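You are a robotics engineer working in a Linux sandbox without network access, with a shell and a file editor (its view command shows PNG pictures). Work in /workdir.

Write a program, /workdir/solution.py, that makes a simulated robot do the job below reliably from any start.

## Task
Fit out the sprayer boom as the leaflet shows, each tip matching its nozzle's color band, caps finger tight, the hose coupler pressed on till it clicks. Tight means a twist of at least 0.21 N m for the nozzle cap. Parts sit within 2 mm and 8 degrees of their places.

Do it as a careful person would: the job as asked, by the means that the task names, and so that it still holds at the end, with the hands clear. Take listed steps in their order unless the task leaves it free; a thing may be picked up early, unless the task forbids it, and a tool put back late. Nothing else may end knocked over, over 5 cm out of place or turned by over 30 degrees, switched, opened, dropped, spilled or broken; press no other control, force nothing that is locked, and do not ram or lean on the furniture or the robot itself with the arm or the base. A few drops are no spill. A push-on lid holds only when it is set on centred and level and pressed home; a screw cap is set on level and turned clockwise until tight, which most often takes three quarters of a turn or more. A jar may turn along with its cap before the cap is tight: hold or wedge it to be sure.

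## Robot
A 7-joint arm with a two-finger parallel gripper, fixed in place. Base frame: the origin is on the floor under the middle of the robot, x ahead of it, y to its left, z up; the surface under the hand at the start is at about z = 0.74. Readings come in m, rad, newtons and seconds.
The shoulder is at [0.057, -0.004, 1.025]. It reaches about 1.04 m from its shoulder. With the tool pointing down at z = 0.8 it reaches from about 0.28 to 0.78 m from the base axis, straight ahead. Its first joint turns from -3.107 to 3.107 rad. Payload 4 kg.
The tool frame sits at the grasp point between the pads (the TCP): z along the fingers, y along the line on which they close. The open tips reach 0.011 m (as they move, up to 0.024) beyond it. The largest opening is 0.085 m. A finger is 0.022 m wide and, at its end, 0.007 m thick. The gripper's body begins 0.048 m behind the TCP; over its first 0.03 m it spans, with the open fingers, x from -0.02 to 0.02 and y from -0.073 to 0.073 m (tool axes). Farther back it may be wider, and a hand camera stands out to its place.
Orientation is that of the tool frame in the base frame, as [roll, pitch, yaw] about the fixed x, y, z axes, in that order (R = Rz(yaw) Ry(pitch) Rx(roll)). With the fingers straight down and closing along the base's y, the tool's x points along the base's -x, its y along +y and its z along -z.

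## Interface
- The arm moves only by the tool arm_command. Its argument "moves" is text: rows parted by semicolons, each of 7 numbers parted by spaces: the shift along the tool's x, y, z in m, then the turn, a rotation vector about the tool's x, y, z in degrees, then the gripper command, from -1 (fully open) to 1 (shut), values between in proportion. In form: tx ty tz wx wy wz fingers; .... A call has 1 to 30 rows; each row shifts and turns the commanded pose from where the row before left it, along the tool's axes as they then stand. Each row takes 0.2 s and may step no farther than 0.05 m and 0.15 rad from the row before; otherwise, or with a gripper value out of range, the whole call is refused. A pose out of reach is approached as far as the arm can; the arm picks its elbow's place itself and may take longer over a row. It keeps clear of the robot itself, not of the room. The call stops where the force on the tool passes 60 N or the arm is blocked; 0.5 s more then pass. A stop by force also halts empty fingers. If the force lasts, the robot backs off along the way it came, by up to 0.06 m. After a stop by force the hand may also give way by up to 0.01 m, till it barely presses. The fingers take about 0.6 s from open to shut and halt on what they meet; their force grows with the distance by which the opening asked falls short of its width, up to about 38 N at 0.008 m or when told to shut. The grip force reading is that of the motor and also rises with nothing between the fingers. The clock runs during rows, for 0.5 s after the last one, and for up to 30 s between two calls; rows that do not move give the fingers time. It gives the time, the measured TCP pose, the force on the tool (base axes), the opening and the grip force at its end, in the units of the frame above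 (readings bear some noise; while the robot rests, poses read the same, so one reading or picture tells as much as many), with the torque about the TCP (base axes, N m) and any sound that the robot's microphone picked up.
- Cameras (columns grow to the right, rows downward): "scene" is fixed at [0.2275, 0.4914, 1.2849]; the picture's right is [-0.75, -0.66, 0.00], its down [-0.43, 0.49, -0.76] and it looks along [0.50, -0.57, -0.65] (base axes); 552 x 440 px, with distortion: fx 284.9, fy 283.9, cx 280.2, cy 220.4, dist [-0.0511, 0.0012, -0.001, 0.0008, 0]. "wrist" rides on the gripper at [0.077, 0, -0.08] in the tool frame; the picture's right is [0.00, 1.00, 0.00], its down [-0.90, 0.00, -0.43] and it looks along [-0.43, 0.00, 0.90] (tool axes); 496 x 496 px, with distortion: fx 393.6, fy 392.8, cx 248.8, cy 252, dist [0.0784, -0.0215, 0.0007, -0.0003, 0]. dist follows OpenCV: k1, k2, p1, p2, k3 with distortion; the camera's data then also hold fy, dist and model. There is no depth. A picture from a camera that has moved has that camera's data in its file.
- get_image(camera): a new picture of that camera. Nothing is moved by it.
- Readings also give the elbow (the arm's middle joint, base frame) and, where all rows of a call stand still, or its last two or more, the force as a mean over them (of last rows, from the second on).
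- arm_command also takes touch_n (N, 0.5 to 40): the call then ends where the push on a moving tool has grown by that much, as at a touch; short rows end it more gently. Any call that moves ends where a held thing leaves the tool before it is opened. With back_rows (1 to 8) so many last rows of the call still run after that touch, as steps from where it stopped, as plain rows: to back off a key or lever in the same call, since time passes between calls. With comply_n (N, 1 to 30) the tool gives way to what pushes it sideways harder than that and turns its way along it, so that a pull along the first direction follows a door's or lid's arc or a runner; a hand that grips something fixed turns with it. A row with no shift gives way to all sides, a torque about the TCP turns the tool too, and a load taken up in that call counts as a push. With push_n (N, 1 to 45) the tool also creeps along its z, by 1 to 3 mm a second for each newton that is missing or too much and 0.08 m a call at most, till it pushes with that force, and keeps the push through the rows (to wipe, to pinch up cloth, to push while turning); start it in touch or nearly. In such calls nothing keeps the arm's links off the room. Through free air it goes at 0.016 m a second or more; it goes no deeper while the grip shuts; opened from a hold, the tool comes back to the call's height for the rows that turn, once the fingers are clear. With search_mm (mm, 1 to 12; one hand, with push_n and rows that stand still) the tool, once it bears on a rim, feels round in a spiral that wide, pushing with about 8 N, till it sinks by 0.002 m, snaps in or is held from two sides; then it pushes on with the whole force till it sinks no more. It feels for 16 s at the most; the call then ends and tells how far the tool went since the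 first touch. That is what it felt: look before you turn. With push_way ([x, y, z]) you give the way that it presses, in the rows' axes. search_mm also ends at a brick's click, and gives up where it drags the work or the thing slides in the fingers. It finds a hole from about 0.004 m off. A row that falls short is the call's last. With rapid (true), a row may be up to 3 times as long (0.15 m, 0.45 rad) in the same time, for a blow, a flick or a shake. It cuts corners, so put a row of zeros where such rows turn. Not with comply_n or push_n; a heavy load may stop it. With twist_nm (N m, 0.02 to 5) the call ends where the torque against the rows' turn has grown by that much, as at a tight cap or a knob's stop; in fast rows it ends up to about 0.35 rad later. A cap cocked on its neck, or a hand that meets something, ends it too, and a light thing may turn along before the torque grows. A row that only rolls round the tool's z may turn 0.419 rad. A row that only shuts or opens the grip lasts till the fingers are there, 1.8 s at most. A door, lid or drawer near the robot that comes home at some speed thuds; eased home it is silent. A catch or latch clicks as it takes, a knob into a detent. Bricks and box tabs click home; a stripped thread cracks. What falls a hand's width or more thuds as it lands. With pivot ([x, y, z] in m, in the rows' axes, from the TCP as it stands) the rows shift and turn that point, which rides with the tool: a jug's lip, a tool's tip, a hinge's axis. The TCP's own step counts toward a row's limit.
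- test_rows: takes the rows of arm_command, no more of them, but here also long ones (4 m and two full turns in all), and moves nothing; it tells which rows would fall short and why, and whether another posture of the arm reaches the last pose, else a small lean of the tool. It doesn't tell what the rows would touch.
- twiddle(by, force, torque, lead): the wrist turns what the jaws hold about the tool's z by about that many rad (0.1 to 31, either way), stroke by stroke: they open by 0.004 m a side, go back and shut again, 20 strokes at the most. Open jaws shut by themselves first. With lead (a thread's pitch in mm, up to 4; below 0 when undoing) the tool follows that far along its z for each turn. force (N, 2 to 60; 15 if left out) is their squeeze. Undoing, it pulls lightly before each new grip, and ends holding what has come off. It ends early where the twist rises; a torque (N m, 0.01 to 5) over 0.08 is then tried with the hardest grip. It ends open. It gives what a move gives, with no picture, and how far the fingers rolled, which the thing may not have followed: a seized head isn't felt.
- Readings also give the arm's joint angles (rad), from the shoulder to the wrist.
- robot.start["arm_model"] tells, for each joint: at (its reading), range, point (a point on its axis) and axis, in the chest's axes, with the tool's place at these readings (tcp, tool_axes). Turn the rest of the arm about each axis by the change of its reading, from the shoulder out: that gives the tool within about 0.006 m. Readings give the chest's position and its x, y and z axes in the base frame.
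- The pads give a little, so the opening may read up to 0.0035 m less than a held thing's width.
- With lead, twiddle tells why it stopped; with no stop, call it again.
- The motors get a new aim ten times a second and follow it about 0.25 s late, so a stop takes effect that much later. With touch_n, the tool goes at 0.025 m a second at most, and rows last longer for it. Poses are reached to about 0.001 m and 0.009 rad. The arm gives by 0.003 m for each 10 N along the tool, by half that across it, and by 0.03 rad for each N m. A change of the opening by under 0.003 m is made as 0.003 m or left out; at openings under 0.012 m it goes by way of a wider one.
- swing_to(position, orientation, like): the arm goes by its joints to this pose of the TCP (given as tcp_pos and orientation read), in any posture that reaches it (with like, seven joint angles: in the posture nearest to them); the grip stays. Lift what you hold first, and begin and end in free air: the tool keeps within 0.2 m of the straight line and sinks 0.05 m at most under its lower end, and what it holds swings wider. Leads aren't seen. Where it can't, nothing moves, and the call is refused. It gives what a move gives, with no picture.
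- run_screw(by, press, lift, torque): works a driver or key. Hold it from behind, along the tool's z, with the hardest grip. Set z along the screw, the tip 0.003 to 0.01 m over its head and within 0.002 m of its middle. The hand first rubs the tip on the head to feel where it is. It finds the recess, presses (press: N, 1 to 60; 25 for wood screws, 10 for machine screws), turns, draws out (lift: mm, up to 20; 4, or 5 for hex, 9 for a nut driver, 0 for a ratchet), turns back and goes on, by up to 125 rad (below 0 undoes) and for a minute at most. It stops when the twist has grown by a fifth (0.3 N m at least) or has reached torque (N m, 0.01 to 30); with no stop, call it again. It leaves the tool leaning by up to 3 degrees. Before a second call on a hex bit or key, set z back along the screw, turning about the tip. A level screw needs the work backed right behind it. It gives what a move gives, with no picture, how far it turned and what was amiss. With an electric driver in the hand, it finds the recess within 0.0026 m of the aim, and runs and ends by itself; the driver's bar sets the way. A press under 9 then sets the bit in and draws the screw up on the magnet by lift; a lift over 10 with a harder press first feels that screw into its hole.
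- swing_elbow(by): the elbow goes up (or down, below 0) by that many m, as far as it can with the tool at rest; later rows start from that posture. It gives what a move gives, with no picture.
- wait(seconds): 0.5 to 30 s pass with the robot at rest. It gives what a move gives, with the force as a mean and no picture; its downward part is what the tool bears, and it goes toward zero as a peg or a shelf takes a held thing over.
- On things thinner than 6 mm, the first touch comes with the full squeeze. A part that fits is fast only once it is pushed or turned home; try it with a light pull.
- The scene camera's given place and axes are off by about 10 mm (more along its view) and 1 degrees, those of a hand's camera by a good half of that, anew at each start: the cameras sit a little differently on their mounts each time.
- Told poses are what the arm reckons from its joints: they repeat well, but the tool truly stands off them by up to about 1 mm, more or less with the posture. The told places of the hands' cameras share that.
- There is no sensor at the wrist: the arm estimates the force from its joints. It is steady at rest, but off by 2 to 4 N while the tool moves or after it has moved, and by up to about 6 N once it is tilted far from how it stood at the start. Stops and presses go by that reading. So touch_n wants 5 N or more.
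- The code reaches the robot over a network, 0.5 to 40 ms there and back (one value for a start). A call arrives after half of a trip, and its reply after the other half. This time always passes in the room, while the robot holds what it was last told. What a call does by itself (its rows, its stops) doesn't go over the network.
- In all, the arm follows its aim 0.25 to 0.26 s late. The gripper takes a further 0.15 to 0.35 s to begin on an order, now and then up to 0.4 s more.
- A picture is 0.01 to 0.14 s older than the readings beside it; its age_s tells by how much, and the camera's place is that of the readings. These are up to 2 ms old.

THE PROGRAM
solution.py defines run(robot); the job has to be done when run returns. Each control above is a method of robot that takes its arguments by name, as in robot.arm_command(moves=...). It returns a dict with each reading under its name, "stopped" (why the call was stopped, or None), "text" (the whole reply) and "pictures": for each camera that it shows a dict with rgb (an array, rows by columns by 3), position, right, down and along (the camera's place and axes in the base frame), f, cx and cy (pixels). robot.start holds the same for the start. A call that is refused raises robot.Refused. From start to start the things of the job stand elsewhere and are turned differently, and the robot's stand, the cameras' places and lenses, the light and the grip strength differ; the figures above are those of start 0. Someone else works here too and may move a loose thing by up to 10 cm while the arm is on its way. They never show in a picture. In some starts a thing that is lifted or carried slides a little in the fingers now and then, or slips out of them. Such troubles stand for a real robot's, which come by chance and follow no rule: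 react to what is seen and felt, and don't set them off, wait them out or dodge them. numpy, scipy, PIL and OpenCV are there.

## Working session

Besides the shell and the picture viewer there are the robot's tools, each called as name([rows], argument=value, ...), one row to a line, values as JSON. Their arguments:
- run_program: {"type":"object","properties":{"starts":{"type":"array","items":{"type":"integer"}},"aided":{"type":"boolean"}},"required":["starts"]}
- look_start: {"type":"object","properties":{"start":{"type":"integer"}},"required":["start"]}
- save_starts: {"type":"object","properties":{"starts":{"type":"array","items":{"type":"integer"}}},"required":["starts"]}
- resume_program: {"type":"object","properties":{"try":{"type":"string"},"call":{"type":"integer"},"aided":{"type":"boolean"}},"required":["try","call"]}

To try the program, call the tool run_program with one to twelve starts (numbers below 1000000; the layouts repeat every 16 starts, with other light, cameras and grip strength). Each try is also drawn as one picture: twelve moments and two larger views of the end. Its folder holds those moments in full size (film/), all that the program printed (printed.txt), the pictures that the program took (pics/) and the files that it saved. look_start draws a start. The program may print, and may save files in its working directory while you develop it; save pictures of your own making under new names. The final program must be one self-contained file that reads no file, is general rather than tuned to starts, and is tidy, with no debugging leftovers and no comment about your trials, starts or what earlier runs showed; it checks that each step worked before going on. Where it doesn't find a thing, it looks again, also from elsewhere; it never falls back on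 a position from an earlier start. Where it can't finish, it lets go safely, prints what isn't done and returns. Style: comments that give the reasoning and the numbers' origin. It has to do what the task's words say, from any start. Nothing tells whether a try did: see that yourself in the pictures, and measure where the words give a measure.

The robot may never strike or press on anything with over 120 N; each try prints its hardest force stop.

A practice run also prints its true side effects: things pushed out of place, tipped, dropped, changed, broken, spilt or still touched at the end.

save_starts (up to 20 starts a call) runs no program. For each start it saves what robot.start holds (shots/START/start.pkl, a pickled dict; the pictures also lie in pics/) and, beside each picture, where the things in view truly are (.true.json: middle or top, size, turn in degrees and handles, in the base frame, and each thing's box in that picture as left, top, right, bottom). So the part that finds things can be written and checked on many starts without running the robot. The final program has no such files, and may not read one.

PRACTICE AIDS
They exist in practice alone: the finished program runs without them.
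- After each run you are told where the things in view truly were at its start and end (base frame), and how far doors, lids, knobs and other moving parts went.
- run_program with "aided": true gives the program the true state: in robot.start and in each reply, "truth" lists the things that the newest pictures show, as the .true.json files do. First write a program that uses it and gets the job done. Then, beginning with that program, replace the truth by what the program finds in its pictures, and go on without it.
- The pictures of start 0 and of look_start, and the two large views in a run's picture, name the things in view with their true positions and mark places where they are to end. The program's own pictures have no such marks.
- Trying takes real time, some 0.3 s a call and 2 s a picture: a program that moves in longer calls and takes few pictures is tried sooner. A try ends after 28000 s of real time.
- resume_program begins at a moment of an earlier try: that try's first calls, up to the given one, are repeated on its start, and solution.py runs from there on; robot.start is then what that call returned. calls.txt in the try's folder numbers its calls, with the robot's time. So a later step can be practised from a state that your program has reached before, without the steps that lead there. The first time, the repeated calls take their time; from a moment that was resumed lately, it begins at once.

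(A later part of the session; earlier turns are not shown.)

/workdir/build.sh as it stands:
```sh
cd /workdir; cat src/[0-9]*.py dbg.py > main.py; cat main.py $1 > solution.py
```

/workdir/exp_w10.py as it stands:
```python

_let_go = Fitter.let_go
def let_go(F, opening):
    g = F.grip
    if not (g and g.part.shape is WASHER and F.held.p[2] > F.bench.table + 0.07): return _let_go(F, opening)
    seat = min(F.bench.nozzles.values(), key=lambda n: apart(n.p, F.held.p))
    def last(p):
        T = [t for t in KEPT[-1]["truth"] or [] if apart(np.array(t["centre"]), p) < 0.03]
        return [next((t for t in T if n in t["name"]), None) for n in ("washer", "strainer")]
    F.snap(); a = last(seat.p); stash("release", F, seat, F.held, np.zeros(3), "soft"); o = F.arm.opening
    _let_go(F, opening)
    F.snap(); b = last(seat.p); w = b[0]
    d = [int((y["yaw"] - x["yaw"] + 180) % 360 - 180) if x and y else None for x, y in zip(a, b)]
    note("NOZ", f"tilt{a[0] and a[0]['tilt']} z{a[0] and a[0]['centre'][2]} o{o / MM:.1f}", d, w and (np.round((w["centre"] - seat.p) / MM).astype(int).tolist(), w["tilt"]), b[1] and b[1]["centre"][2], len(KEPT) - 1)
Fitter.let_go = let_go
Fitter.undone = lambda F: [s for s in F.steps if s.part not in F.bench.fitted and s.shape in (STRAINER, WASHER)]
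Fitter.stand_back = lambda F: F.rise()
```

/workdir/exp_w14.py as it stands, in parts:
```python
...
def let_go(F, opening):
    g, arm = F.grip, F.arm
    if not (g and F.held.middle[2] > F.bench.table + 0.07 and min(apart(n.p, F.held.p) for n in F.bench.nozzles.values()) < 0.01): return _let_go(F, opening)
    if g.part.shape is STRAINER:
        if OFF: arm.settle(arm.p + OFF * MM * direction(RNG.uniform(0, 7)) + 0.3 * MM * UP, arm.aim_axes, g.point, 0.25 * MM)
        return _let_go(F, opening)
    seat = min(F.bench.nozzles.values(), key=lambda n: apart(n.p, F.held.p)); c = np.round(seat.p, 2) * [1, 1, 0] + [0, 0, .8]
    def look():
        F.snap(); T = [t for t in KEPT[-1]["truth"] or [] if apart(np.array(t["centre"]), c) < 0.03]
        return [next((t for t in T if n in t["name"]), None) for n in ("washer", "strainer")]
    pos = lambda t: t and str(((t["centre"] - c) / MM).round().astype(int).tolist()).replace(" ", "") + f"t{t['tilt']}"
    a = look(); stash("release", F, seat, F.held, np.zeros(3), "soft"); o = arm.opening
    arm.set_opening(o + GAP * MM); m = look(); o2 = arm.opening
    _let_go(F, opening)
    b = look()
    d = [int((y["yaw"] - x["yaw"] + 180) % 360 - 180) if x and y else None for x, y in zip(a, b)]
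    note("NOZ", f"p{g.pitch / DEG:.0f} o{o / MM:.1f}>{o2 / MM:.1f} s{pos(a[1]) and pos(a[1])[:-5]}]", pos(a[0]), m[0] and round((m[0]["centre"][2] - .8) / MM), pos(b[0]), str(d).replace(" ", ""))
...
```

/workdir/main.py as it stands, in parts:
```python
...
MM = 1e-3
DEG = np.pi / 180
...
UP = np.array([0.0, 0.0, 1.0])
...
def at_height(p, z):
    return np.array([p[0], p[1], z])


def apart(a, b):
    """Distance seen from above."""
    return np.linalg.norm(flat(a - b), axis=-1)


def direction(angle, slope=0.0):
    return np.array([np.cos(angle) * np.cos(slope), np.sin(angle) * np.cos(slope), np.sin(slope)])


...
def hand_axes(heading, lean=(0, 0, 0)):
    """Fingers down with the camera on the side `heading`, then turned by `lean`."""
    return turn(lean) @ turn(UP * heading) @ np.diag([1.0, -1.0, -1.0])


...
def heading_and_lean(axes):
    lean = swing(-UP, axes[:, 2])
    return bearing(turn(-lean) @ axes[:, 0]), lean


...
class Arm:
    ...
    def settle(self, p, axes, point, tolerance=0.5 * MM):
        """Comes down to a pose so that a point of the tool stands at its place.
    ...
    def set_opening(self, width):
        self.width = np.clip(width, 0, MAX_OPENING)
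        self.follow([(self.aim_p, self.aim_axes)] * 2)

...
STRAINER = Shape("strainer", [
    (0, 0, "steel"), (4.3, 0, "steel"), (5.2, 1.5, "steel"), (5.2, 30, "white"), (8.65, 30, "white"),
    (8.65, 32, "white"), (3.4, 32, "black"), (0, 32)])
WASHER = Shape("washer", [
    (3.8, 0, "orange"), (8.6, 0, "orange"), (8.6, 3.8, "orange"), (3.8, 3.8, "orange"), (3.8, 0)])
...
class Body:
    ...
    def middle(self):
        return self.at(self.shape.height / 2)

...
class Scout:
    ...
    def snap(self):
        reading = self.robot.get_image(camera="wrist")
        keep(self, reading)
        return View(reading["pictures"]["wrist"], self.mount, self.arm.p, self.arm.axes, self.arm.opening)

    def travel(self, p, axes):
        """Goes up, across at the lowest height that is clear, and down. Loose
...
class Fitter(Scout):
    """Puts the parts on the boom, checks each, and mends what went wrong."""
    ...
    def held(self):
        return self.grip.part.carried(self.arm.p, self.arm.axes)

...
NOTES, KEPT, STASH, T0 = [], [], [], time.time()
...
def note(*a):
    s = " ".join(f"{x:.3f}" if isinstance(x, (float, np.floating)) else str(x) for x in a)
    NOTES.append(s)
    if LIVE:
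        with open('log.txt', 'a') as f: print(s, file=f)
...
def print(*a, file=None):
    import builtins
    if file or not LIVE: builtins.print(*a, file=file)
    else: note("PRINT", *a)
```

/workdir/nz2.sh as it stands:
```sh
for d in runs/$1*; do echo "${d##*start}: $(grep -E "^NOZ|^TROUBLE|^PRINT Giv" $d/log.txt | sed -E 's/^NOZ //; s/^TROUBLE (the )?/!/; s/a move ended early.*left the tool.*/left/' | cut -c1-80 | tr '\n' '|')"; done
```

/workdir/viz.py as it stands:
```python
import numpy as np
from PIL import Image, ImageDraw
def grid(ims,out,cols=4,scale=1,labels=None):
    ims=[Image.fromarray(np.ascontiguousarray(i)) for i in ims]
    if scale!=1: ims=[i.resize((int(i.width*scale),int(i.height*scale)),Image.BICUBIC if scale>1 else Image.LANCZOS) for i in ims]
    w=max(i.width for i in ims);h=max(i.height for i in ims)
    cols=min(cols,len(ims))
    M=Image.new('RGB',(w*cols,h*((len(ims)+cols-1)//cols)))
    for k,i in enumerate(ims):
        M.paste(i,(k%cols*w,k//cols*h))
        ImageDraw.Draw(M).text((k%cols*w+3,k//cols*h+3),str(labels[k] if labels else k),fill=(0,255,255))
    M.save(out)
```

View /workdir/start0/pics/000_scene.png

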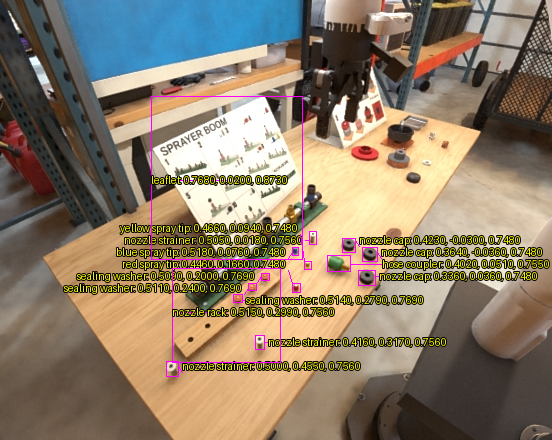

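```bash
cd /workdir && for f in exp_w.py exp_w2.py exp_w3.py exp_w4.py exp_w5.py exp_w6.py exp_w7.py; do echo "=== $f"; cut -c1-230 $f | grep -v '^$' | head -32; done
```

```text
=== exp_w.py
def run(robot):
    robot.start.setdefault("arm_model",pickle.loads(MODEL))
    arm=Arm(robot);arm.width=.0135
    def see(tag):
        T=[t for t in robot.get_image(camera='wrist')['truth'] if t['name']=='sealing washer']
        t=min(T,key=lambda t:np.linalg.norm(t['centre']-arm.p),default=None);note(tag,arm.opening,arm.p,t and (t['centre'],t['tilt']))
    arm.move(arm.p+RISE*UP);see('held')
    for w in STEPS:
        arm.set_opening(w*MM);see(w)
    arm.move(arm.p+.05*UP,step=.015);see('up')
=== exp_w2.py
def run(robot):
    arm=Arm(robot);arm.move(at_height(arm.p,1.1));arm.elbow_up(np.array([.45,.2,1.0]),0)
    rng=np.random.default_rng(SEED);S=np.array([.47,.16,.74]) if START9 else np.array([.39,.21,.74]);R=[]
    def see(p):
        T=[t for t in robot.get_image(camera='wrist')['truth'] if t['name']=='sealing washer']
        return min(T,key=lambda t:np.linalg.norm(t['centre']-p),default=None)
    t=see(S)
    for n in range(N):
        pitch=rng.choice(PITCH);sq=rng.choice(SQ);rel=rng.choice(REL);h=rng.uniform(0,40)*DEG
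        g=Grip(WASHER,pitch*DEG,np.sign(pitch)*4*MM);c=np.array(t['centre']);peg=c[2]>.76
        b=Body(WASHER,at_height(c,.767 if peg else .7405+abs(pitch)*.12*MM));arm.width=.03
        p,ax=g.pose(b,h);arm.move(p+.04*UP,ax);arm.aim_here();arm.settle(p,ax,g.point,.6*MM)
        arm.set_opening(g.width-sq*MM);op,ff=arm.opening,arm.reading['finger_force']
        b.p=at_height(S,.743+abs(pitch)*.12*MM);q,ax=g.pose(b,h)
        arm.follow([(p+.045*UP,ax)]*2+[(q+.05*UP,ax)]*2+[(q+.01*UP,ax),(q,ax),(q,ax)])
        t0=see(S)
        arm.set_opening(g.width+rel*MM);arm.move(q+.08*UP);t=see(S)
        if t is None or apart(np.array(t['centre']),S)>.06 or 20<t['tilt']<160:
            arm.move(np.array([.45,.2,1.0]));t=see(S)
        d=(np.array(t['centre'])-t0['centre'])@ax/MM
        note(pitch,sq,rel,op/MM,ff,int(t0['yaw']-h/DEG)%360,t0['tilt'],d.round(),int(t['yaw']-t0['yaw']))
=== exp_w3.py
def run(robot):
    F = Fitter(robot); F.survey(); arm, B = F.arm, F.bench; F.planner = P = Planner(arm, B, F.mount)
    rng = np.random.default_rng(int(arm.p.sum() * 1e6)); n = 0
    for part in B.parts(WASHER):
        try:
            spot = P.free_spots()[0]; g = Grip(part, 0, 0)
            F.take(cheapest(P.stances(g, part)))
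            h = arm.azimuth(spot); b = Body(WASHER, spot); F.travel(g.pose(b, h)[0] + 0.03 * UP, g.pose(b, h)[1])
            while n < 90:
                n += 1; v = "ABCD"[rng.integers(4)]
                p, A = g.pose(Body(WASHER, spot), h)
                arm.move(p + 7 * MM * UP, A); o, f = arm.opening, arm.reading["finger_force"]
                for w in dict(A=[29.5], B=[16.6, 19.7, 29.5], C=[8, 29.5], D=[70])[v]: arm.set_opening(w * MM)
                heard = arm.reading.get("heard"); F.grip = None
                arm.width = 29.5 * MM; arm.move(p + 25 * MM * UP, A)
                T = [t for t in robot.get_image(camera="wrist")["truth"] if t["name"] == "sealing washer" and apart(np.array(t["centre"]), spot) < 0.03 and t["tilt"] in (0, 180)]
                note("REL", v, o / MM, f, heard, [(round(apart(np.array(t["centre"]), spot) / MM), t["tilt"]) for t in T] or "GONE")
                if not T: break
                p, A = g.pose(Body(WASHER, at_height(T[0]["centre"], B.table + 0.3 * MM)), h)
                arm.settle(p, A, g.point); arm.set_opening(13.5 * MM)
                if not arm.holds():
                    note("NOHOLD"); arm.set_opening(29.5 * MM); arm.move(p - 0.7 * MM * UP, A); arm.set_opening(13.5 * MM)
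                    if not arm.holds(): break
        except Trouble as e: note("TROUBLE", e)
        F.let_go(0.03)
    F.travel(at_height(arm.shoulder + 0.4 * direction(arm.azimuth(arm.p)), 1.1), hand_axes(arm.azimuth(arm.p)))
=== exp_w4.py
def run(robot):
    import builtins
    F = Fitter(robot); F.survey(); arm, B = F.arm, F.bench; F.planner = P = Planner(arm, B, F.mount)
    rng = np.random.default_rng(); out = []
    def truth(name, p):
        return [t for t in robot.get_image(camera="wrist")["truth"] if t["name"] == name and apart(np.array(t["centre"]), p) < 0.03]
    for colour in COLOURS:
        seat = B.nozzles[colour]; v = VARIANTS[rng.integers(len(VARIANTS))]
        HOLDS[WASHER] = (17.5, 1.9, v.get("depth", 2.2))
        for shape in [STRAINER] * v.get("strainer", 1) + [WASHER]:
            step = Step(shape, seat)
            for _ in range(2):
                try:
                    step.stance = F.fetch(step)
                    if shape is WASHER: step.stance.lift += v.get("up", 0) * MM
                    F.set_on(step)
                    if shape is WASHER:
                        if v.get("off"): arm.move(arm.aim_p + v["off"] * MM * direction(rng.uniform(0, 7)))
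                        if v.get("down"): arm.move(arm.aim_p - v["down"] * MM * UP)
                        a = truth("sealing washer", seat.p); fz = arm.force[2]
                        for w in v.get("open", []): arm.set_opening(w * MM)
                    F.let_go(step.stance.opening)
                    if shape is WASHER:
                        b = truth("sealing washer", seat.p)
                        res = "ok" if b and b[0]["centre"][2] < .8255 else "ASKEW" if b else "GONE"
                        note("W", v["name"], res, colour, round(step.stance.grip.pitch / DEG), [((np.array(t["centre"]) * 1e3 - at_height(seat.p.round(2) * 1e3, 830)).round().astype(int).tolist(), t["tilt"], t["yaw"]) for t in a +
                        out.append(NOTES[-1])
                    break
                except Trouble as e:
                    note("TROUBLE", e); F.free_hand(step); F.lost.clear()
                    if not B.parts(shape): break
    builtins.print(*[" ".join(o.split()[1:3]) for o in out], sep=";")
=== exp_w5.py
def run(robot):
    F = Fitter(robot); F.survey(); arm, B = F.arm, F.bench; F.planner = P = Planner(arm, B, F.mount)
    rng = np.random.default_rng()
    def truth(p):
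        T = [t for t in robot.get_image(camera="wrist")["truth"] if apart(np.array(t["centre"]), p) < 0.03]
        return [next((t for t in T if n in t["name"]), None) for n in ("washer", "strainer")]
    for colour in ("yellow", "blue", "red"):
        seat = B.nozzles[colour]
        try:
            step = Step(CAP, seat); step.stance = F.fetch(step); F.set_on(step); F.let_go(step.stance.opening)
            high = Body(seat.shape, seat.at(8 * MM))
            step = Step(STRAINER, high); step.tries = 9; step.stance = F.fetch(step); step.stance.lift = 1.5 * MM; F.set_on(step); F.let_go(step.stance.opening)
            B.fitted.append(Body(CAP, seat.at(-2 * MM)))
            part = B.parts(WASHER)[0]; g = Grip(part, 0, 0); F.take(cheapest(P.stances(g, part)))
            p, A = g.pose(Body(WASHER, seat.at(10 * MM)), arm.azimuth(seat.p))
            F.travel(p + 30 * MM * UP, A); last = truth(seat.p); up = 0; note("SERIES", last)
            for n in range(30):
                h = rng.choice([1, 2, 3, 6, 12]) if n else 0
                T = turn(h * DEG * direction(rng.uniform(0, 7))) @ A
                arm.move(p + 8 * MM * UP, A); arm.move(p + ((7.5 if n else 3) + up) * MM * UP + (A - T) @ g.point, T); o = arm.opening
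                arm.set_opening(26 * MM); F.grip = None; heard = arm.reading.get("heard")
                w, s = truth(seat.p)
                d = [int((a["yaw"] - b["yaw"] + 180) % 360 - 180) if a and b else None for a, b in zip((w, s), last)]; last = w, s or last[1]
                note("DROP", h, round(o / MM, 1), d, w and (np.round((w["centre"] - seat.p) / MM).astype(int).tolist(), w["tilt"]), s and (s["centre"][2], s["tilt"]), heard)
                if not w or w["tilt"] > 8 or w["centre"][2] < seat.p[2] + 10.5 * MM: break
                up = 1.4
                arm.move(p + flat(w["centre"] - seat.p) + up * MM * UP, A); arm.set_opening(13.5 * MM)
                if not arm.holds(): note("NOHOLD"); break
        except Trouble as e: note("TROUBLE", e)
        F.let_go(0.045)
    F.travel(at_height(arm.shoulder + 0.4 * direction(arm.azimuth(arm.p)), 1.1), hand_axes(arm.azimuth(arm.p)))
=== exp_w6.py
def run(robot):
    F = Fitter(robot); F.survey(); arm, B = F.arm, F.bench; F.planner = P = Planner(arm, B, F.mount)
    rng = np.random.default_rng()
    def truth(p):
        T = [t for t in robot.get_image(camera="wrist")["truth"] if apart(np.array(t["centre"]), p) < 0.03]
        return [next((t for t in T if n in t["name"]), None) for n in ("washer", "strainer")]
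    def report(tag, a, b, p):
        d = [int((y["yaw"] - x["yaw"] + 180) % 360 - 180) if x and y else None for x, y in zip(a, b)]; w = b[0]
        note(tag, d, w and (np.round((w["centre"] - p) / MM).astype(int).tolist(), w["tilt"]), b[1] and b[1]["centre"][2], a[0] and a[0]["tilt"])
    for colour in COLOURS:
        seat = B.nozzles[colour]
        for shape in (STRAINER, WASHER):
            step = Step(shape, seat)
            for _ in range(2):
                try:
                    others = []
                    if shape is WASHER:
                        part = B.parts(WASHER)[0]; g = Grip(part, 0, 0); F.take(cheapest(P.stances(g, part)))
                        st = P.put_away(g); F.travel(*st.pose(6 * MM)); a = truth(st.body.p); F.let_go(st.opening); b = truth(st.body.p)
                        report("TAB", a, b, st.body.p)
                        if not b[0]: break
                        others = B.parts(WASHER); B.loose = [x for x in B.loose if x.shape is not WASHER] + [st.body]
                    try: step.stance = F.fetch(step)
                    finally: B.loose += others
                    F.set_on(step)
                    if shape is WASHER:
                        a = [next((t for t in KEPT[-1]["truth"] if n in t["name"] and apart(np.array(t["centre"]), seat.p) < .03), None) for n in ("washer", "strainer")]
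                    F.let_go(step.stance.opening)
                    if shape is WASHER: report(f"NOZ {round(step.stance.grip.pitch / DEG)}", a, truth(seat.p), seat.p)
                    break
                except Trouble as e:
                    note("TROUBLE", e); F.free_hand(step); F.lost.clear()
=== exp_w7.py
def run(robot):
    F = Fitter(robot); F.survey(); arm, B = F.arm, F.bench; F.planner = P = Planner(arm, B, F.mount)
    rng = np.random.default_rng()
    def last(p):
        T = [t for t in KEPT[-1]["truth"] if apart(np.array(t["centre"]), p) < 0.03]
        return [next((t for t in T if n in t["name"]), None) for n in ("washer", "strainer")]
    def report(tag, a, b, p):
        d = [int((y["yaw"] - x["yaw"] + 180) % 360 - 180) if x and y else None for x, y in zip(a, b)]; w = b[0]
        note("NOZ", tag, d, w and (np.round((w["centre"] - p) / MM).astype(int).tolist(), w["tilt"]), b[1] and b[1]["centre"][2], a[0] and a[0]["tilt"], len(KEPT) - 1)
    settle = arm.settle
    for colour, k in zip(COLOURS, rng.permutation(3)):
        seat = B.nozzles[colour]; v = VARIANTS[k % len(VARIANTS)]
        HOLDS[WASHER] = (17.5, 1.9, v.get("depth", 2.5))
        for shape in (STRAINER, WASHER):
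            step = Step(shape, seat)
            for _ in range(2):
                try:
                    arm.settle = settle
                    step.stance = F.fetch(step)
                    if shape is WASHER:
                        step.stance.lift += v.get("up", 0) * MM
                        off = v.get("off", 0) * MM * direction(step.stance.heading)
                        arm.settle = lambda p, *more: settle(p + off, *more)
                    F.set_on(step)
                    if shape is WASHER:
                        F.snap(); a = last(seat.p); stash("release", F, seat, step.stance.body, off, v["name"])
                    rise = F.rise; p0 = arm.p
                    F.rise = lambda: (note("  drift", (arm.p - p0) / MM), rise())[1]
                    F.let_go(step.stance.opening); F.rise = rise
                    if shape is WASHER: F.snap(); report(v["name"] + f" z{a[0] and a[0]['centre'][2]} o{KEPT[-2]['opening'] / MM:.1f}", a, last(seat.p), seat.p)
                    break
                except Trouble as e:
```

```bash
cd /workdir && for f in exp_w8.py exp_w9.py exp_w10.py exp_w11.py exp_w12.py exp_w13.py; do echo "=== $f"; cut -c1-200 $f | grep -v '^$' | tail -14; done; cat start0/pics/000_scene.true.json 2>/dev/null | head -c 1500
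```

```text
=== exp_w8.py
                    step.stance = F.fetch(step)
                    F.set_on(step)
                    if shape is WASHER:
                        F.snap(); a = last(seat.p); stash("release", F, seat, step.stance.body, np.zeros(3), "soft")
                    rise = F.rise; p0 = arm.p
                    F.rise = lambda: (note("  drift", (arm.p - p0) / MM), rise())[1]
                    F.let_go(step.stance.opening); F.rise = rise
                    if shape is WASHER: F.snap(); report(f"soft z{a[0] and a[0]['centre'][2]} o{KEPT[-2]['opening'] / MM:.1f}", a, last(seat.p), seat.p)
                    break
                except Trouble as e:
                    B.parts = parts
                    note("TROUBLE", e); F.free_hand(step); F.lost.clear()
                    if not B.parts(shape): break
    F.travel(at_height(arm.shoulder + 0.4 * direction(-1.58), 1.1), hand_axes(-1.58))
=== exp_w9.py
        w = truth(part.p)
        if not w or w["tilt"] % 180 > 10: note("LOST", w); break
        part.p = at_height(np.array(w["centre"]), part.p[2]); p, A = g.pose(part, heading_and_lean(A)[0])
        arm.settle(p + 2 * MM * UP, A, g.point)
        arm.move(arm.aim_p - 3.5 * MM * UP, step=2 * MM); z0 = arm.p[2]; f0 = arm.force[2]
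        arm.move(at_height(arm.aim_p, z0 + press * MM))
        arm.set_opening(asked * MM); s1 = bool(arm.reading["stopped"])
        out = [press, asked, round((z0 - p[2]) / MM, 1), round(f0, 1), round((arm.p[2] - z0) / MM, 1), int(s1), round(arm.opening / MM, 1), arm.reading["finger_force"]]
        ok = arm.move(arm.aim_p + 15 * MM * UP, step=12 * MM) and arm.follow([(arm.aim_p + d * MM * direction(h), A) for d in (20, -20, 20, -20, 0, 0, 0, 0, 0, 0)])
        w = truth(part.p); tip = arm.p + arm.axes @ g.point
        note("PICK", *out, int(ok), round(arm.opening / MM, 1), arm.reading["finger_force"], round((w["centre"][2] - tip[2]) / MM, 1) if w else 99, w["tilt"] if w else 99)
        arm.move(at_height(arm.aim_p, z0 + 0.5 * MM), step=5 * MM); arm.set_opening(25 * MM)
    F.rise()
    F.travel(at_height(arm.shoulder + 0.4 * direction(-2.5 if h > -0.6 else 1.5), 1.1), hand_axes(-2.5 if h > -0.6 else 1.5))
=== exp_w10.py
    g = F.grip
    if not (g and g.part.shape is WASHER and F.held.p[2] > F.bench.table + 0.07): return _let_go(F, opening)
    seat = min(F.bench.nozzles.values(), key=lambda n: apart(n.p, F.held.p))
    def last(p):
        T = [t for t in KEPT[-1]["truth"] or [] if apart(np.array(t["centre"]), p) < 0.03]
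        return [next((t for t in T if n in t["name"]), None) for n in ("washer", "strainer")]
    F.snap(); a = last(seat.p); stash("release", F, seat, F.held, np.zeros(3), "soft"); o = F.arm.opening
    _let_go(F, opening)
    F.snap(); b = last(seat.p); w = b[0]
    d = [int((y["yaw"] - x["yaw"] + 180) % 360 - 180) if x and y else None for x, y in zip(a, b)]
    note("NOZ", f"tilt{a[0] and a[0]['tilt']} z{a[0] and a[0]['centre'][2]} o{o / MM:.1f}", d, w and (np.round((w["centre"] - seat.p) / MM).astype(int).tolist(), w["tilt"]), b[1] and b[1]["centre"][2]
Fitter.let_go = let_go
Fitter.undone = lambda F: [s for s in F.steps if s.part not in F.bench.fitted and s.shape in (STRAINER, WASHER)]
Fitter.stand_back = lambda F: F.rise()
=== exp_w11.py
            if asked == 13: arm.set_opening(13 * MM)
            w = truth(arm.p); tip = arm.p + arm.axes @ g.point; z0 = round((w["centre"][2] - tip[2]) / MM, 1) if w else 99; t0 = w["tilt"] if w else 99; o0 = arm.opening
            spot = P.free_spots()[0]; h = arm.azimuth(spot) + rng.uniform(-1, 1); A = hand_axes(h)
            p, _ = g.pose(Body(WASHER, spot), h)
            legs = [(at_height(arm.aim_p, 0.9), arm.aim_axes), (at_height(p, 0.9) + 0.1 * direction(B.heading), hand_axes(h + 0.7)), (at_height(p, 0.9), A), (p + 0.03 * UP, A)]
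            lost = next((k for k, (q, axes) in enumerate(legs) if not arm.follow(arm.line((arm.aim_p, arm.aim_axes), (q, axes), speed * MM, 0.12 * speed / 35) + [(q, axes)])), -1)
            w = truth(arm.p); tip = arm.p + arm.axes @ g.point
            note("CARRY", asked, speed, "lost" if lost >= 0 else "ok", lost, (arm.reading["stopped"] or "")[11:18], "z", z0, round((w["centre"][2] - tip[2]) / MM, 1) if w else 99, "tilt", t0, w and w[
            if arm.holds():
                arm.move(p + 0.03 * UP, A); arm.feel_to(p + MM * UP, A); F.let_go(0.03); part = Body(WASHER, spot); B.loose.append(part); continue
        except Trouble as e: note("CARRY", asked, speed, "trouble", e)
        F.grip = None; arm.set_opening(0.07); F.rise(); B.loose = [b for b in B.loose if b is not part]
        F.look(at_height(arm.p, B.table), 0.33, arm.azimuth(arm.p), -15 * DEG); w = truth(arm.p, 0.3); part = None
        if w: part = Body(WASHER, at_height(np.array(w["centre"]), B.table)); B.loose.append(part)
=== exp_w12.py
def run(robot):
    F = Fitter(robot); F.survey(); arm, B = F.arm, F.bench; F.planner = P = Planner(arm, B, F.mount)
    so = arm.set_opening
    for first, then in ((13.5, (8.5, 0, 13.5, 16.6, 8.5)), (8.5, (0, 17.0, 8.5, 17.3, 8.5, 17.6, 8.5)), (16.6, (13, 8.5, 0))):
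        part = B.parts(WASHER)[0]; g = Grip(part, 0, 0)
        arm.set_opening = lambda w: so(first * MM)
        try: F.take(cheapest(P.stances(g, part)))
        except Trouble as e: note("SQ trouble", e, arm.opening); F.rise()
        arm.set_opening = so
        note("SQ first", first, arm.opening / MM, arm.reading["finger_force"])
        spot = P.free_spots()[0]; F.travel(*g.pose(Body(WASHER, spot + 8 * MM * UP), arm.azimuth(spot)))
        for w in then:
            so(w * MM); note("SQ", w, arm.opening / MM, arm.reading["finger_force"], bool(arm.reading["stopped"]))
        F.grip = None; F.let_go(0.03); B.loose.append(Body(WASHER, spot))
=== exp_w13.py
    g = F.grip
    if not (g and g.part.shape is WASHER and F.held.p[2] > F.bench.table + 0.07): return _let_go(F, opening)
    seat = min(F.bench.nozzles.values(), key=lambda n: apart(n.p, F.held.p))
    def last(p):
        T = [t for t in KEPT[-1]["truth"] or [] if apart(np.array(t["centre"]), p) < 0.03]
        return [next((t for t in T if n in t["name"]), None) for n in ("washer", "strainer")]
    F.snap(); a = last(seat.p); stash("release", F, seat, F.held, np.zeros(3), "soft"); o = F.arm.opening
    _let_go(F, opening)
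    F.snap(); b = last(seat.p); w = b[0]
    d = [int((y["yaw"] - x["yaw"] + 180) % 360 - 180) if x and y else None for x, y in zip(a, b)]
    note("NOZ", f"tilt{a[0] and a[0]['tilt']} z{a[0] and a[0]['centre'][2]} o{o / MM:.1f}", d, w and (np.round((w["centre"] - seat.p) / MM).astype(int).tolist(), w["tilt"]), b[1] and b[1]["centre"][2]
Fitter.let_go = let_go
Fitter.undone = lambda F: [s for s in F.steps if s.part not in F.bench.fitted and s.shape in (STRAINER, WASHER)]
Fitter.stand_back = lambda F: F.rise()
```

```bash
cd /workdir && bash nz2.sh 073; for n in $(grep -lE "^NOZ" runs/*/log.txt | sed -E 's/runs\/([0-9]+)_.*/\1/' | sort -u); do echo -n "$n:$(cat runs/${n}_*/log.txt | grep -c '^NOZ') "; done; echo; cat t46.py | cut -c1-220; grep -h VARIANTS exp_w4.py exp_w7.py | grep '^VAR'
```

```text
730: p-0 o17.0>17.8 s[0,0] [0,0,32]t2 24 [0,1,24]t0 [-9,0]|p-0 o17.0>16.6 s[0,1] [0,1,32]t2 24 [0,0,24]t0 [-2,0]|p-0 o14.8>14.8 s[0,0] [0,1,31]t1 31 [0,0,24]t0 [0,0]|
731: p-20 o17.6>18.0 s[0,0] [0,0,34]t2 24 [0,0,24]t0 [2,0]|!strainer is not where it was seen|p-5 o17.2>17.6 s[0,1] [0,0,32]t2 24 [0,0,24]t0 [-2,0]|!washer is not between the pads|!no washer is to be seen|
739: p-15 o17.2>17.5 s[0,0] [0,0,33]t2 24 [0,0,24]t0 [-1,0]|p-5 o17.2>17.5 s[0,0] [0,0,32]t3 28 [-4,0,28]t38 [-21,-34]|p-5 o14.9>14.9 s[0,1] [0,0,31]t2 32 None [None,-5]|
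740: p-10 o16.8>17.6 s[0,0] [0,0,32]t2 24 [0,0,24]t0 [0,0]|p-5 o17.2>17.2 s[-1,0] [0,1,32]t1 24 [0,1,24]t0 [0,0]|p-5 o14.8>14.8 s[0,0] [0,1,32]t1 32 [0,1,24]t0 [2,0]|
047:27 049:35 050:27 051:35 052:33 055:25 057:39 060:35 073:11 
from data import *
from scipy.optimize import minimize
A=pickle.load(open('B.pkl','rb'))
H=np.array([a['off']@a['A'] for a in A]);H-=H.mean(0);W=np.array([a.get('w',np.full(3,np.nan))@a['A'] for a in A]);bad=np.array([a['bad'] for a in A])
n=lambda X:np.hypot(X[:,0],X[:,1]);run=np.array([int(a['run'][:3]) for a in A]);o=np.array([a['o'] for a in A]);lean=np.array([a['lean'] for a in A])
def bins(nm,v,e,m=True): print(nm,[(a,int(bad[m&(v>=a)&(v<b)].sum()),int((m&(v>=a)&(v<b)).sum())) for a,b in zip(e,e[1:])])
bins('s',n(H),[0,.15,.3,.45,.6,.7,2]);bins('w',n(W),[0,.2,.4,.6,.9,3]);bins('w-s',n(W-H),[0,.25,.5,.75,1,3])
bins('s plain runs',n(H),[0,.15,.3,.45,.6,.7,2],~np.isin(run,(49,50,51)))
bins('s soft',n(H),[0,.3,.45,.6,2],o<16);bins('s fast rigid',n(H),[0,.3,.45,.6,2],(o>16)&(run>=60));bins('s eased rigid',n(H),[0,.3,.45,.6,2],(o>16)&np.isin(run,(41,42,52)))
def logit(names,X):
    m=np.isfinite(X).all(1);X=np.c_[np.ones(m.sum()),X[m]];y=bad[m]
    r=minimize(lambda b:np.logaddexp(0,X@b).sum()-y@(X@b),np.zeros(X.shape[1]));p=1/(1+np.exp(-X@r.x));se=np.sqrt(np.diag(np.linalg.inv(X.T@(X*(p*(1-p))[:,None]))))
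    print(names,r.x,'z',r.x/se,round(r.fun,1))
logit('s w w-s soft',np.c_[n(H),n(W),n(W-H),o<16]);logit('s soft lean',np.c_[n(H),o<16,lean]);logit('s w',np.c_[n(H),n(W)])
S=unit(H);logit('s w.s |wxs|',np.c_[n(H),(W*S).sum(1),abs(np.cross(W,S)[:,2])])
logit('|sx| |sy|',np.c_[abs(H[:,0]),abs(H[:,1])])
G=np.array([a['A']@h for a,h in zip(A,H)]);ang=np.arctan2(G[:,1],G[:,0]);m=n(H)>.4
y=bad[m]-bad[m].mean();print([(k,round(abs((y*np.exp(1j*k*ang[m])).sum())**2/(y**2).sum(),1)) for k in (1,2,3,4,6,8,10,12,16)])
VARIANTS = [dict(name="H", up=2, off=0.6), dict(name="N", up=2, off=0.6, strainer=0)]
VARIANTS = [dict(name="tight")]
```

```bash
cd /workdir && cat runs/*/log.txt | grep -E "^NOZ" | grep -oE "\[(-?[0-9]+|None), ?(-?[0-9]+|None)\]" | tr -d ' ' | tr '\n' ' ' | cut -c1-3500; echo; cat runs/*/log.txt | grep -E "^DROP" | wc -l; cat runs/*/log.txt | grep -E "^DROP" | grep -oE "\[(-?[0-9]+|None), ?(-?[0-9]+|None)\]" | tr -d ' ' | tr '\n' ' ' | cut -c1-1200; echo; cat runs/*/log.txt | grep -E "^W " | awk '{print $2,$3}' | sort | uniq -c | tr '\n' ';'; cat runs/*/log.txt | grep -E "^SQ" | cut -c1-40 | tr '\n' ';'
```

```text
[-1,0] [6,0] [None,-1] [2,0] [1,0] [6,None] [0,0] [0,0] [0,0] [0,0] [0,0] [1,0] [0,0] [0,0] [-2,None] [0,0] [-3,0] [0,0] [0,0] [-42,0] [0,0] [-2,0] [0,0] [0,0] [0,0] [1,0] [0,0] [4,0] [-11,0] [None,-17] [4,0] [7,0] [2,1] [13,0] [-39,-5] [-1,0] [None,-5] [-2,0] [3,0] [3,0] [-9,None] [0,0] [3,0] [-4,-1] [-3,1] [1,0] [0,0] [1,0] [5,0] [-62,9] [None,-8] [2,0] [2,0] [10,1] [None,2] [0,None] [3,0] [2,0] [27,0] [-6,0] [5,0] [2,0] [-4,47] [1,0] [3,0] [1,0] [142,-1] [1,0] [1,0] [-1,0] [1,0] [-75,12] [1,0] [0,0] [2,0] [0,0] [0,0] [-1,0] [3,0] [-1,0] [-1,1] [-6,None] [-1,0] [0,0] [-1,1] [None,-9] [-1,0] [1,0] [0,0] [2,0] [4,0] [1,0] [28,5] [-2,0] [1,0] [4,0] [-2,None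] [3,1] [3,0] [-3,0] [3,0] [None,-2] [-3,0] [2,0] [4,0] [-1,0] [4,0] [3,0] [-2,0] [None,19] [5,0] [-85,17] [29,-11] [5,0] [49,-1] [-13,-1] [3,0] [-14,None] [None,65] [3,0] [-2,0] [None,75] [4,0] [None,-2] [None,12] [-69,1] [-2,0] [None,11] [2,0] [1,0] [3,0] [None,19] [0,0] [4,0] [4,0] [1,0] [-2,0] [3,0] [0,0] [3,0] [3,0] [-1,0] [-3,0] [2,0] [-4,0] [-3,0] [3,0] [34,-2] [6,-6] [-3,0] [3,0] [3,0] [4,1] [2,1] [4,0] [26,-30] [-2,0] [5,0] [1,0] [2,0] [3,0] [0,0] [3,0] [3,0] [-1,0] [4,0] [0,None] [0,0] [5,0] [1,0] [1,0] [0,0] [2,0] [1,0] [0,0] [1,0] [1,0] [0,0] [1,0] [1,0] [3,0] [0,0] [None,None] [-2,0] [0,0] [0,0] [0,0] [1,0] [0,0] [0,0] [None,0] [None,0] [5,0] [-1,0] [0,0] [1,0] [1,0] [-1,0] [0,0] [None,0] [None,0] [6,0] [8,-5] [0,0] [1,0] [0,0] [None,6] [1,0] [0,0] [-1,-1] [0,0] [None,0] [-6,0] [-1,1] [3,0] [1,0] [0,0] [2,0] [0,0] [0,0] [None,0] [3,0] [4,0] [-3,0] [3,0] [2,0] [-2,0] [-3,0] [3,0] [0,0] [1,0] [3,0] [-1,0] [3,0] [5,0] [2,0] [3,0] [2,0] [-1,0] [3,0] [2,0] [1,0] [2,0] [3,0] [2,0] [None,-1] [4,0] [2,0] [-2,0] [2,0] [13,0] [1,0] [3,0] [1,0] [None,-7] [5,0] [0,0] [-9,0] [0,1] [-2,0] [0,0] [0,0] [0,0] [2,0] [0,1] [-2,0] [0,0] [-1,0] [0,0] [-21,-34] [0,1] [None,-5] [0,0] [0,0] [-1,0] [0,0] [0,0] [2,0] 

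295
[2,0] [0,0] [1,0] [-1,0] [1,0] [0,0] [0,0] [0,0] [0,0] [0,0] [0,0] [0,0] [0,0] [0,0] [0,0] [0,0] [0,0] [0,0] [0,0] [0,0] [0,0] [0,0] [0,0] [0,0] [0,0] [0,0] [0,0] [0,0] [0,0] [0,0] [1,0] [1,0] [0,0] [-1,0] [1,0] [0,0] [0,0] [0,0] [0,0] [0,0] [-1,0] [0,0] [1,0] [0,0] [0,0] [-1,0] [0,0] [1,0] [-1,0] [1,0] [-1,0] [0,0] [1,0] [0,0] [-1,0] [1,0] [-1,0] [1,0] [0,0] [-1,0] [1,0] [1,0] [0,0] [0,0] [0,0] [0,0] [0,0] [0,0] [0,0] [0,0] [0,0] [-1,0] [1,0] [0,0] [0,0] [0,0] [0,0] [0,0] [0,0] [0,0] [0,0] [0,0] [0,0] [0,0] [0,0] [0,0] [0,0] [0,0] [0,-1] [0,1] [1,0] [3,0] [1,0] [-1,0] [1,0] [-1,0] [1,0] [0,0] [0,0] [0,0] [-1,0] [1,0] [-1,0] [1,0] [0,0] [-1,0] [1,0] [0,0] [0,0] [0,0] [0,0] [-1,0] [1,0] [0,0] [0,0] [-1,0] [1,0] [-1,0] [1,0] [-1,0] [-1,0] [-2,0] [1,0] [0,0] [0,0] [0,0] [0,0] [0,0] [0,0] [0,0] [0,0] [0,0] [0,0] [0,0] [0,0] [0,0] [0,0] [0,0] [0,0] [0,0] [0,0] [0,0] [0,0] [0,0] [0,0] [0,0] [0,0] [0,0] [0,0] [0,0] [2,0] [1,0] [0,0] [0,0] [0,0] [0,0] [0,0] [0,0] [0,0] [3,0] [3,0] [-1,0] [0,0] [0,0] [0,0] [0,0] [0,0] [0,0] [0,0] [0,0] [-2,0] [1,0] [0,0] [0,0] [0,0] [2,0] [1,0] [-1,0] [0,0] [0,0] [0,0] [0,0] [0,0] [1,0] [-1,0] [1,0] [-1,0] [1,0] [-1,0] [0,0] [0,0] [0,0] [0,0] [0,0] [1,0] [-

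      2 H ASKEW;     18 H ok;     16 N ok;SQ first 13.500 17.200 15.300;SQ 8.500 17.200 45.100 False;SQ 0 17.200 44.600 False;SQ 13.500 17.200 15.600 False;SQ 16.600 16.800 0.100 False;SQ 8.500 9.200 0.000 False;SQ first 8.500 17.200 33.300;SQ 0 17.200 34.100 False;SQ 17.000 17.200 0.000 False;SQ 8.500 8.400 0.100 False;SQ 17.300 17.600 0.100 False;SQ 8.500 9.200 0.000 False;SQ 17.600 17.200 0.000 False;SQ 8.500 8.400 0.100 False;SQ trouble the washer is not between the;SQ first 16.600 17.200 3.200;SQ 13 17.200 15.500 False;SQ 8.500 17.200 44.800 False;SQ 0 17.200 45.000 False;
```

```bash
cd /workdir && python t46.py; cat t45.py | cut -c1-250; cat data.py | cut -c1-200; grep -h "^NOZ" runs/049*/log.txt runs/050*/log.txt runs/051*/log.txt | awk '{bad=($0 ~ /\[None/)?"bad":"ok"; print $2, bad}' | sort | uniq -c | tr '\n' ';'
```

```text
s [(0, 0, 28), (0.15, 3, 66), (0.3, 6, 89), (0.45, 13, 99), (0.6, 10, 66), (0.7, 10, 38)]
w [(0, 2, 44), (0.2, 7, 64), (0.4, 6, 43), (0.6, 6, 34), (0.9, 7, 37)]
w-s [(0, 2, 30), (0.25, 5, 56), (0.5, 6, 50), (0.75, 7, 43), (1, 8, 43)]
s plain runs [(0, 0, 23), (0.15, 3, 53), (0.3, 4, 63), (0.45, 7, 71), (0.6, 4, 52), (0.7, 5, 27)]
s soft [(0, 0, 20), (0.3, 1, 27), (0.45, 0, 15), (0.6, 1, 19)]
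s fast rigid [(0, 3, 32), (0.3, 1, 20), (0.45, 3, 31), (0.6, 3, 23)]
s eased rigid [(0, 0, 24), (0.3, 2, 17), (0.45, 4, 25), (0.6, 5, 37)]
s w w-s soft [-4.71  5.27  1.22 -0.6  -1.41] z [-5.1   3.63  1.64 -0.92 -1.81] 70.6
s soft lean [-3.63  3.43 -1.71 -0.  ] z [-6.55  3.7  -2.31 -0.15] 120.2
s w [-5.1   4.9   1.04] z [-5.8   3.85  1.95] 73.5
s w.s |wxs| [-4.98  5.12  0.37  1.04] z [-5.73  3.92  0.87  1.57] 73.7
|sx| |sy| [-3.7   3.06  1.78] z [-7.45  3.69  2.06] 124.5
[(1, np.float64(0.0)), (2, np.float64(0.0)), (3, np.float64(0.5)), (4, np.float64(0.8)), (6, np.float64(0.1)), (8, np.float64(1.2)), (10, np.float64(1.9)), (12, np.float64(0.1)), (16, np.float64(1.1))]
from data import *
import re
def go(n):
    try: r=Run(n)
    except Exception: return []
    K=r.kept;out=[];log=open(r.dir+'/log.txt').read();e=None
    sits={int(m[1]):float(m[2]) for m in re.finditer(r'sits (\d+) 1 ([0-9.]+)',log)}
    for s in r.stash:
        if s['tag']=='over':
            e=None
            if s['held'][0]!='washer': continue
            k=K[s['n']-1];v=r.view(s['n']-1);seat=body(s['more'][0]);st=Body(STRAINER,seat.at(-38*MM));s2=seat.carried();w0=body(s['held']).carried(k['p'],k['axes'])
            if v.opening<.011: continue
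            if v.opening<.016: w0.squash(v.axes[:,1],v.opening/.0172)
            q2=fit([s2],[v],[1,1,0,0,0,0],others=[st,w0]);st.p+=s2.p-seat.p;q1=fit([st],[v],[1,1,0,0,0,0],others=[s2,w0]);p0=w0.p;fit([w0],[v],[1,1,0,0,0,0],frame=v.axes)
            def T(k,n): return next((t for t in k['truth'] or [] if n in t['name'] and apart(np.array(t['centre']),seat.p)<.03),None)
            t=T(k,'strainer')
            e=dict(run=n,i=s['n']-1,seat=seat.shape.name,off=flat(st.p-s2.p)/MM,A=hand_axes(heading_and_lean(v.axes)[0]),q=(q1,q2),true=t and (np.array(t['centre'])-np.round(t['centre'],2))/MM,seen=(s2.p-seat.p)/MM,slide=(w0.p-p0)/MM,lean=np.linalg.n
        if e and s['tag']=='release' and s['n']<len(K):
            a,b=K[s['n']-1],K[s['n']];w0,w1=T(a,'washer'),T(b,'washer')
            if not w0: e=None;continue
            e['bad']=bool(not w1 or abs(wrap((w1['yaw']-w0['yaw'])*DEG))>20*DEG or abs(w1['tilt']-w0['tilt'])>40)
            v=r.view(s['n']-1);w=body(a['held']).carried(a['p'],a['axes']);s2=seat.carried()
            if v.opening<.016: w.squash(v.axes[:,1],v.opening/.0172)
            q=fit([w],[v],[1,1,0,0,0,0]);fit([s2],[v],[1,1,0,0,0,0],others=[w]);e['w']=flat(w.p-s2.p)/MM;out.append(e);e=None
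        if e and s['tag']=='seated' and s['n']-1 in sits:
            e['bad']=sits[s['n']-1]<.3;out.append(e);e=None
    return out
if __name__=='__main__':
    from multiprocessing import Pool
    A=sum(Pool(2).map(go,[n for n in sorted(os.listdir('runs')) if n[:3] in sys.argv[1:]]),[])
    pickle.dump(A,open('B.pkl','wb'));print(len(A),sum(a['bad'] for a in A))
    H=np.array([a['off']@a['A'] for a in A]);W=np.array([a.get('w',np.full(3,np.nan))@a['A'] for a in A]);bad=np.array([a['bad'] for a in A])
    print(H.mean(0),H.std(0),np.nanmean(W,0));G=np.array([a['A']@(h-H.mean(0)) for a,h in zip(A,H)])
    im=np.full((840,840,3),255,np.uint8)
    for j,X in enumerate((H,G,W,W-H)):
        c=np.array([210+420*(j%2),210+420*(j//2)]);cv2.circle(im,tuple(map(int,c)),102,(200,200,200));cv2.drawMarker(im,tuple(map(int,c)),(200,200,200),0,400)
        for x,b,a in zip(X,bad,A):
            if np.isfinite(x[0]): cv2.circle(im,tuple(map(int,c+x[:2]*120)),3,(255,0,0) if b else (0,0,0) if a['o']>16 else (0,160,255),-1 if b else 1)
    Image.fromarray(im).save('v/d.png')
import pickle,glob,os,json,time,sys,types
from main import *
import main
from viz import grid
from PIL import Image
np.set_printoptions(suppress=True,precision=2,linewidth=200)
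SH={'nozzle strainer':STRAINER,'sealing washer':WASHER,'nozzle cap':CAP,'hose coupler':COUPLER,**{f'{c} spray tip':TIPS[c] for c in COLOURS}}
NAME={s.name:s for s in [*SH.values(),*NOZZLES.values(),INLET]}
def body(b): return b and Body(NAME[b[0]],b[1],b[2])
SHOULDER=np.array([.057,-.004,1.025])
class Run:
    def __init__(s,name):
        s.dir='runs/'+name;s.kept,s.stash=pickle.load(open(s.dir+'/kept.pkl','rb'))
        s.files=sorted(glob.glob(s.dir+'/pics/*_wrist.png'),key=lambda f:int(os.path.basename(f).split('_')[0]));s.files=s.files[len(s.files)-len(s.kept):] if len(s.files)>len(s.kept) else s.files
        m=(s.stash or s.kept)[-1]['mount'];s.mount=Mount(*m[:2]);s.mount.gains=m[2]
    def view(s,i,mount=None):
        k=s.kept[i];return View(dict(k['cam'],rgb=np.array(Image.open(s.files[i]).convert('RGB'))),mount or s.mount,k['p'],k['axes'],k['opening'])
    def truth(s,idx): return list({(t['name'],tuple(np.round(t['centre'],2))):t for i in idx for t in s.kept[i]['truth'] or []}.values())
def bench_of(st):
    d=st['bench'];B=Bench(d['middle'],bearing(d['outward'])+np.pi/2,SHOULDER);B.middle=d['middle']
    B.nozzles={k:body(v) for k,v in d['nozzles'].items()};B.inlet=body(d['inlet']);B.leaflet=d['leaflet'];B.rack=d['rack']
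    B.loose=[body(b) for b in d['loose']];B.fitted=[body(b) for b in d['fitted']]
    if B.inlet: B.model_boom()
    return B
def fake_arm():
    return Arm(types.SimpleNamespace(start=pickle.load(open('shots/0/start.pkl','rb'))))
def crop(v,bodies,half=None,size=300,others=(),gam=1,dots=True):
    b=bodies[0];c3=b.at(b.shape.section[:,1].min()/2+b.shape.section[:,1].max()/2);c=v.project(c3[None])[0]
    half=(half or 30*MM)*v.focal[0]/np.linalg.norm(c3-v.eye);k=size/2/half
    g=np.stack(np.meshgrid(np.arange(size),np.arange(size)),-1)/k+c-half
    im=np.ascontiguousarray((255*(np.clip(v.sample(g,how=cv2.INTER_CUBIC),0,255)/255)**gam).astype(np.uint8))
    for b,col in zip(bodies if dots else [],[(0,255,255),(255,0,255),(0,255,0),(255,255,0)]):
        P,T,pa=b.outline(v.eye,others);P=b.p+P@b.axes.T
        for u in (v.project(P[v.sees(P)])-c+half)*k: cv2.circle(im,tuple(int(round(x)) for x in u),1 if size>250 else 0,col,-1)
    return im
from builtins import print
      5 back bad;     30 back ok;      5 d-.2 ok;     12 d.2 ok;      1 d.6 bad;      9 d.6 ok;      2 off1 bad;     21 off1 ok;      2 up8 bad;     10 up8 ok;
```

```bash
cd /workdir && for d in runs/050*; do echo "${d##*start}: $(grep -E "^NOZ|^TROUBLE" $d/log.txt | sed -E 's/^NOZ //; s/^TROUBLE (the )?/!/; s/a move ended early.*left the tool.*/left/; s/ \(\[.*\) / /; s/ 0.806 / t/' | cut -c1-48 | tr '\n' '|')"; done; python - <<'E'
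import pickle,numpy as np,glob,re,collections
C=collections.defaultdict(lambda:[0,0])
for f in glob.glob('/workdir/runs/*/log.txt'):
    for m in re.finditer(r'^NOZ .*?z(0\.\d+) o([\d.]+) \[(\S+), (\S+)\]',open(f).read(),re.M):
        bad=m[3]=='None' or abs(int(m[3]))>20
        k=(float(m[2])<16,float(m[1]));C[k][0]+=bad;C[k][1]+=1
for k in sorted(C):print(k,C[k],end='; ')
E
```

```text
337: !washer did not go onto its seat|!washer is not between the pads|d.6 z0.83 o17.3 [-4, 47] t2 31|d.2 z0.829 o17.3 [1, 0] t0 70|
353: d.6 z0.832 o17.0 [3, 0] t1 26|!washer is not between the pads|d-.2 z0.83 o16.6 [1, 0] t4 33|d.2 z0.83 o17.0 [142, -1] t0 72|
369: !washer is not between the pads|!washer is not between the pads|d.2 z0.83 o16.8 [1, 0] t0 30|d.6 z0.83 o17.2 [1, 0] t3 69|
385: d.6 z0.832 o17.3 [-1, 0] t2 26|d.2 z0.83 o17.6 [1, 0] t3 32|!washer is not between the pads|
401: d.2 z0.831 o17.2 [-75, 12] t1 26|d-.2 z0.83 o17.2 [1, 0] t4 32|!washer is not between the pads|
417: d.2 z0.831 o17.1 [0, 0] t1 26|!left|!washer is not between the pads|d.6 z0.829 o14.8 [2, 0] t0 69|
433: d.2 z0.83 o16.9 [0, 0] t2 26|!washer is not between the pads|d-.2 z0.829 o16.4 [0, 0] t4 33|!washer did not come up|
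449: d.2 z0.83 o16.8 [-1, 0] t1 26|!washer did not come up|d.6 z0.83 o17.1 [3, 0] t4 33|d-.2 z0.829 o17.1 [-1, 0] t3 72|
465: !washer did not come up|!washer is not between the pads|!strainer is not where it was seen|d.6 z0.831 o17.3 [-1, 1] t3 31|!strainer is not where it was seen|d.2 z0.83 o17.3 [-6, None] None 1 102|
481: d.6 z0.832 o17.3 [-1, 0] t1 26|d.2 z0.83 o16.8 [0, 0] t0 32|!washer is not between the pads|
497: d.2 z0.83 o16.7 [-1, 1] t1 26|!washer is not between the pads|d.6 z0.83 o16.7 [None, -9] None t3 33|!washer did not come up|
513: d.2 z0.832 o17.3 [-1, 0] t2 26|d.6 z0.831 o17.3 [1, 0] t1 32|d-.2 z0.83 o17.3 [0, 0] t2 38|
(False, 0.829) [0, 3]; (False, 0.83) [2, 17]; (False, 0.831) [6, 32]; (False, 0.832) [10, 65]; (False, 0.833) [1, 8]; (False, 0.834) [0, 1]; (True, 0.824) [0, 1]; (True, 0.829) [0, 1]; (True, 0.83) [1, 23]; (True, 0.831) [1, 32]; (True, 0.832) [0, 4]; 
```

```bash
cd /workdir && cat > exp_w15.py <<'E'

RNG = np.random.default_rng()
_let_go = Fitter.let_go
def let_go(F, opening):
    g, arm = F.grip, F.arm
    if not (g and F.held.middle[2] > F.bench.table + 0.07 and min(apart(n.p, F.held.p) for n in F.bench.nozzles.values()) < 0.01): return _let_go(F, opening)
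    if g.part.shape is STRAINER:
        if OFF: arm.settle(arm.p + OFF * MM * direction(RNG.uniform(0, 7)) + 0.3 * MM * UP, arm.aim_axes, g.point, 0.25 * MM)
        return _let_go(F, opening)
    seat = min(F.bench.nozzles.values(), key=lambda n: apart(n.p, F.held.p)); c = np.round(seat.p, 2) * [1, 1, 0] + [0, 0, .8]
    def look():
        F.snap(); T = [t for t in KEPT[-1]["truth"] or [] if apart(np.array(t["centre"]), c) < 0.03]
        return [next((t for t in T if n in t["name"]), None) for n in ("washer", "strainer")]
    p0, A = arm.aim_p, arm.aim_axes; H = hand_axes(heading_and_lean(A)[0]) * [1, 1, -1]
    pos = lambda t: t and str(((t["centre"] - c) @ H / MM).round().astype(int).tolist()).replace(" ", "")[1:-1] + f"t{t['tilt']}"
    d = next(DS); o = arm.opening
    arm.settle(p0 + d * MM * A[:, 1], A, g.point, 0.3 * MM)
    a = look(); arm.set_opening(22 * MM); F.grip = None; m = look()
    arm.set_opening(45 * MM); arm.settle(p0 + 0.3 * MM * UP, A, g.point)
    arm.set_opening(3 * MM); o2 = arm.opening; st = arm.reading["stopped"]
    _let_go(F, opening)
    b = look()
    y = [int((y["yaw"] - x["yaw"] + 180) % 360 - 180) if x and y else None for x, y in zip(a, b)]
    note("NOZ", f"d{d} p{g.pitch / DEG:.0f} o{o / MM:.0f}>{o2 / MM:.0f}{'S' if st else ''}", pos(m[0]), pos(b[0]), str(y).replace(" ", ""))
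Fitter.let_go = let_go
Fitter.undone = lambda F: [s for s in F.steps if s.part not in F.bench.fitted and s.shape in (STRAINER, WASHER) and s.tries < 3]
Fitter.check_seated = lambda F, step: None
Fitter.stand_back = lambda F: F.travel(at_height(F.arm.shoulder + 0.4 * direction(1.5), 1.1), hand_axes(1.5))
OFF = 0.7
DS = itertools.cycle(RNG.permutation([9, 4]))
E
sh build.sh exp_w15.py
```

```text
(no output)
```

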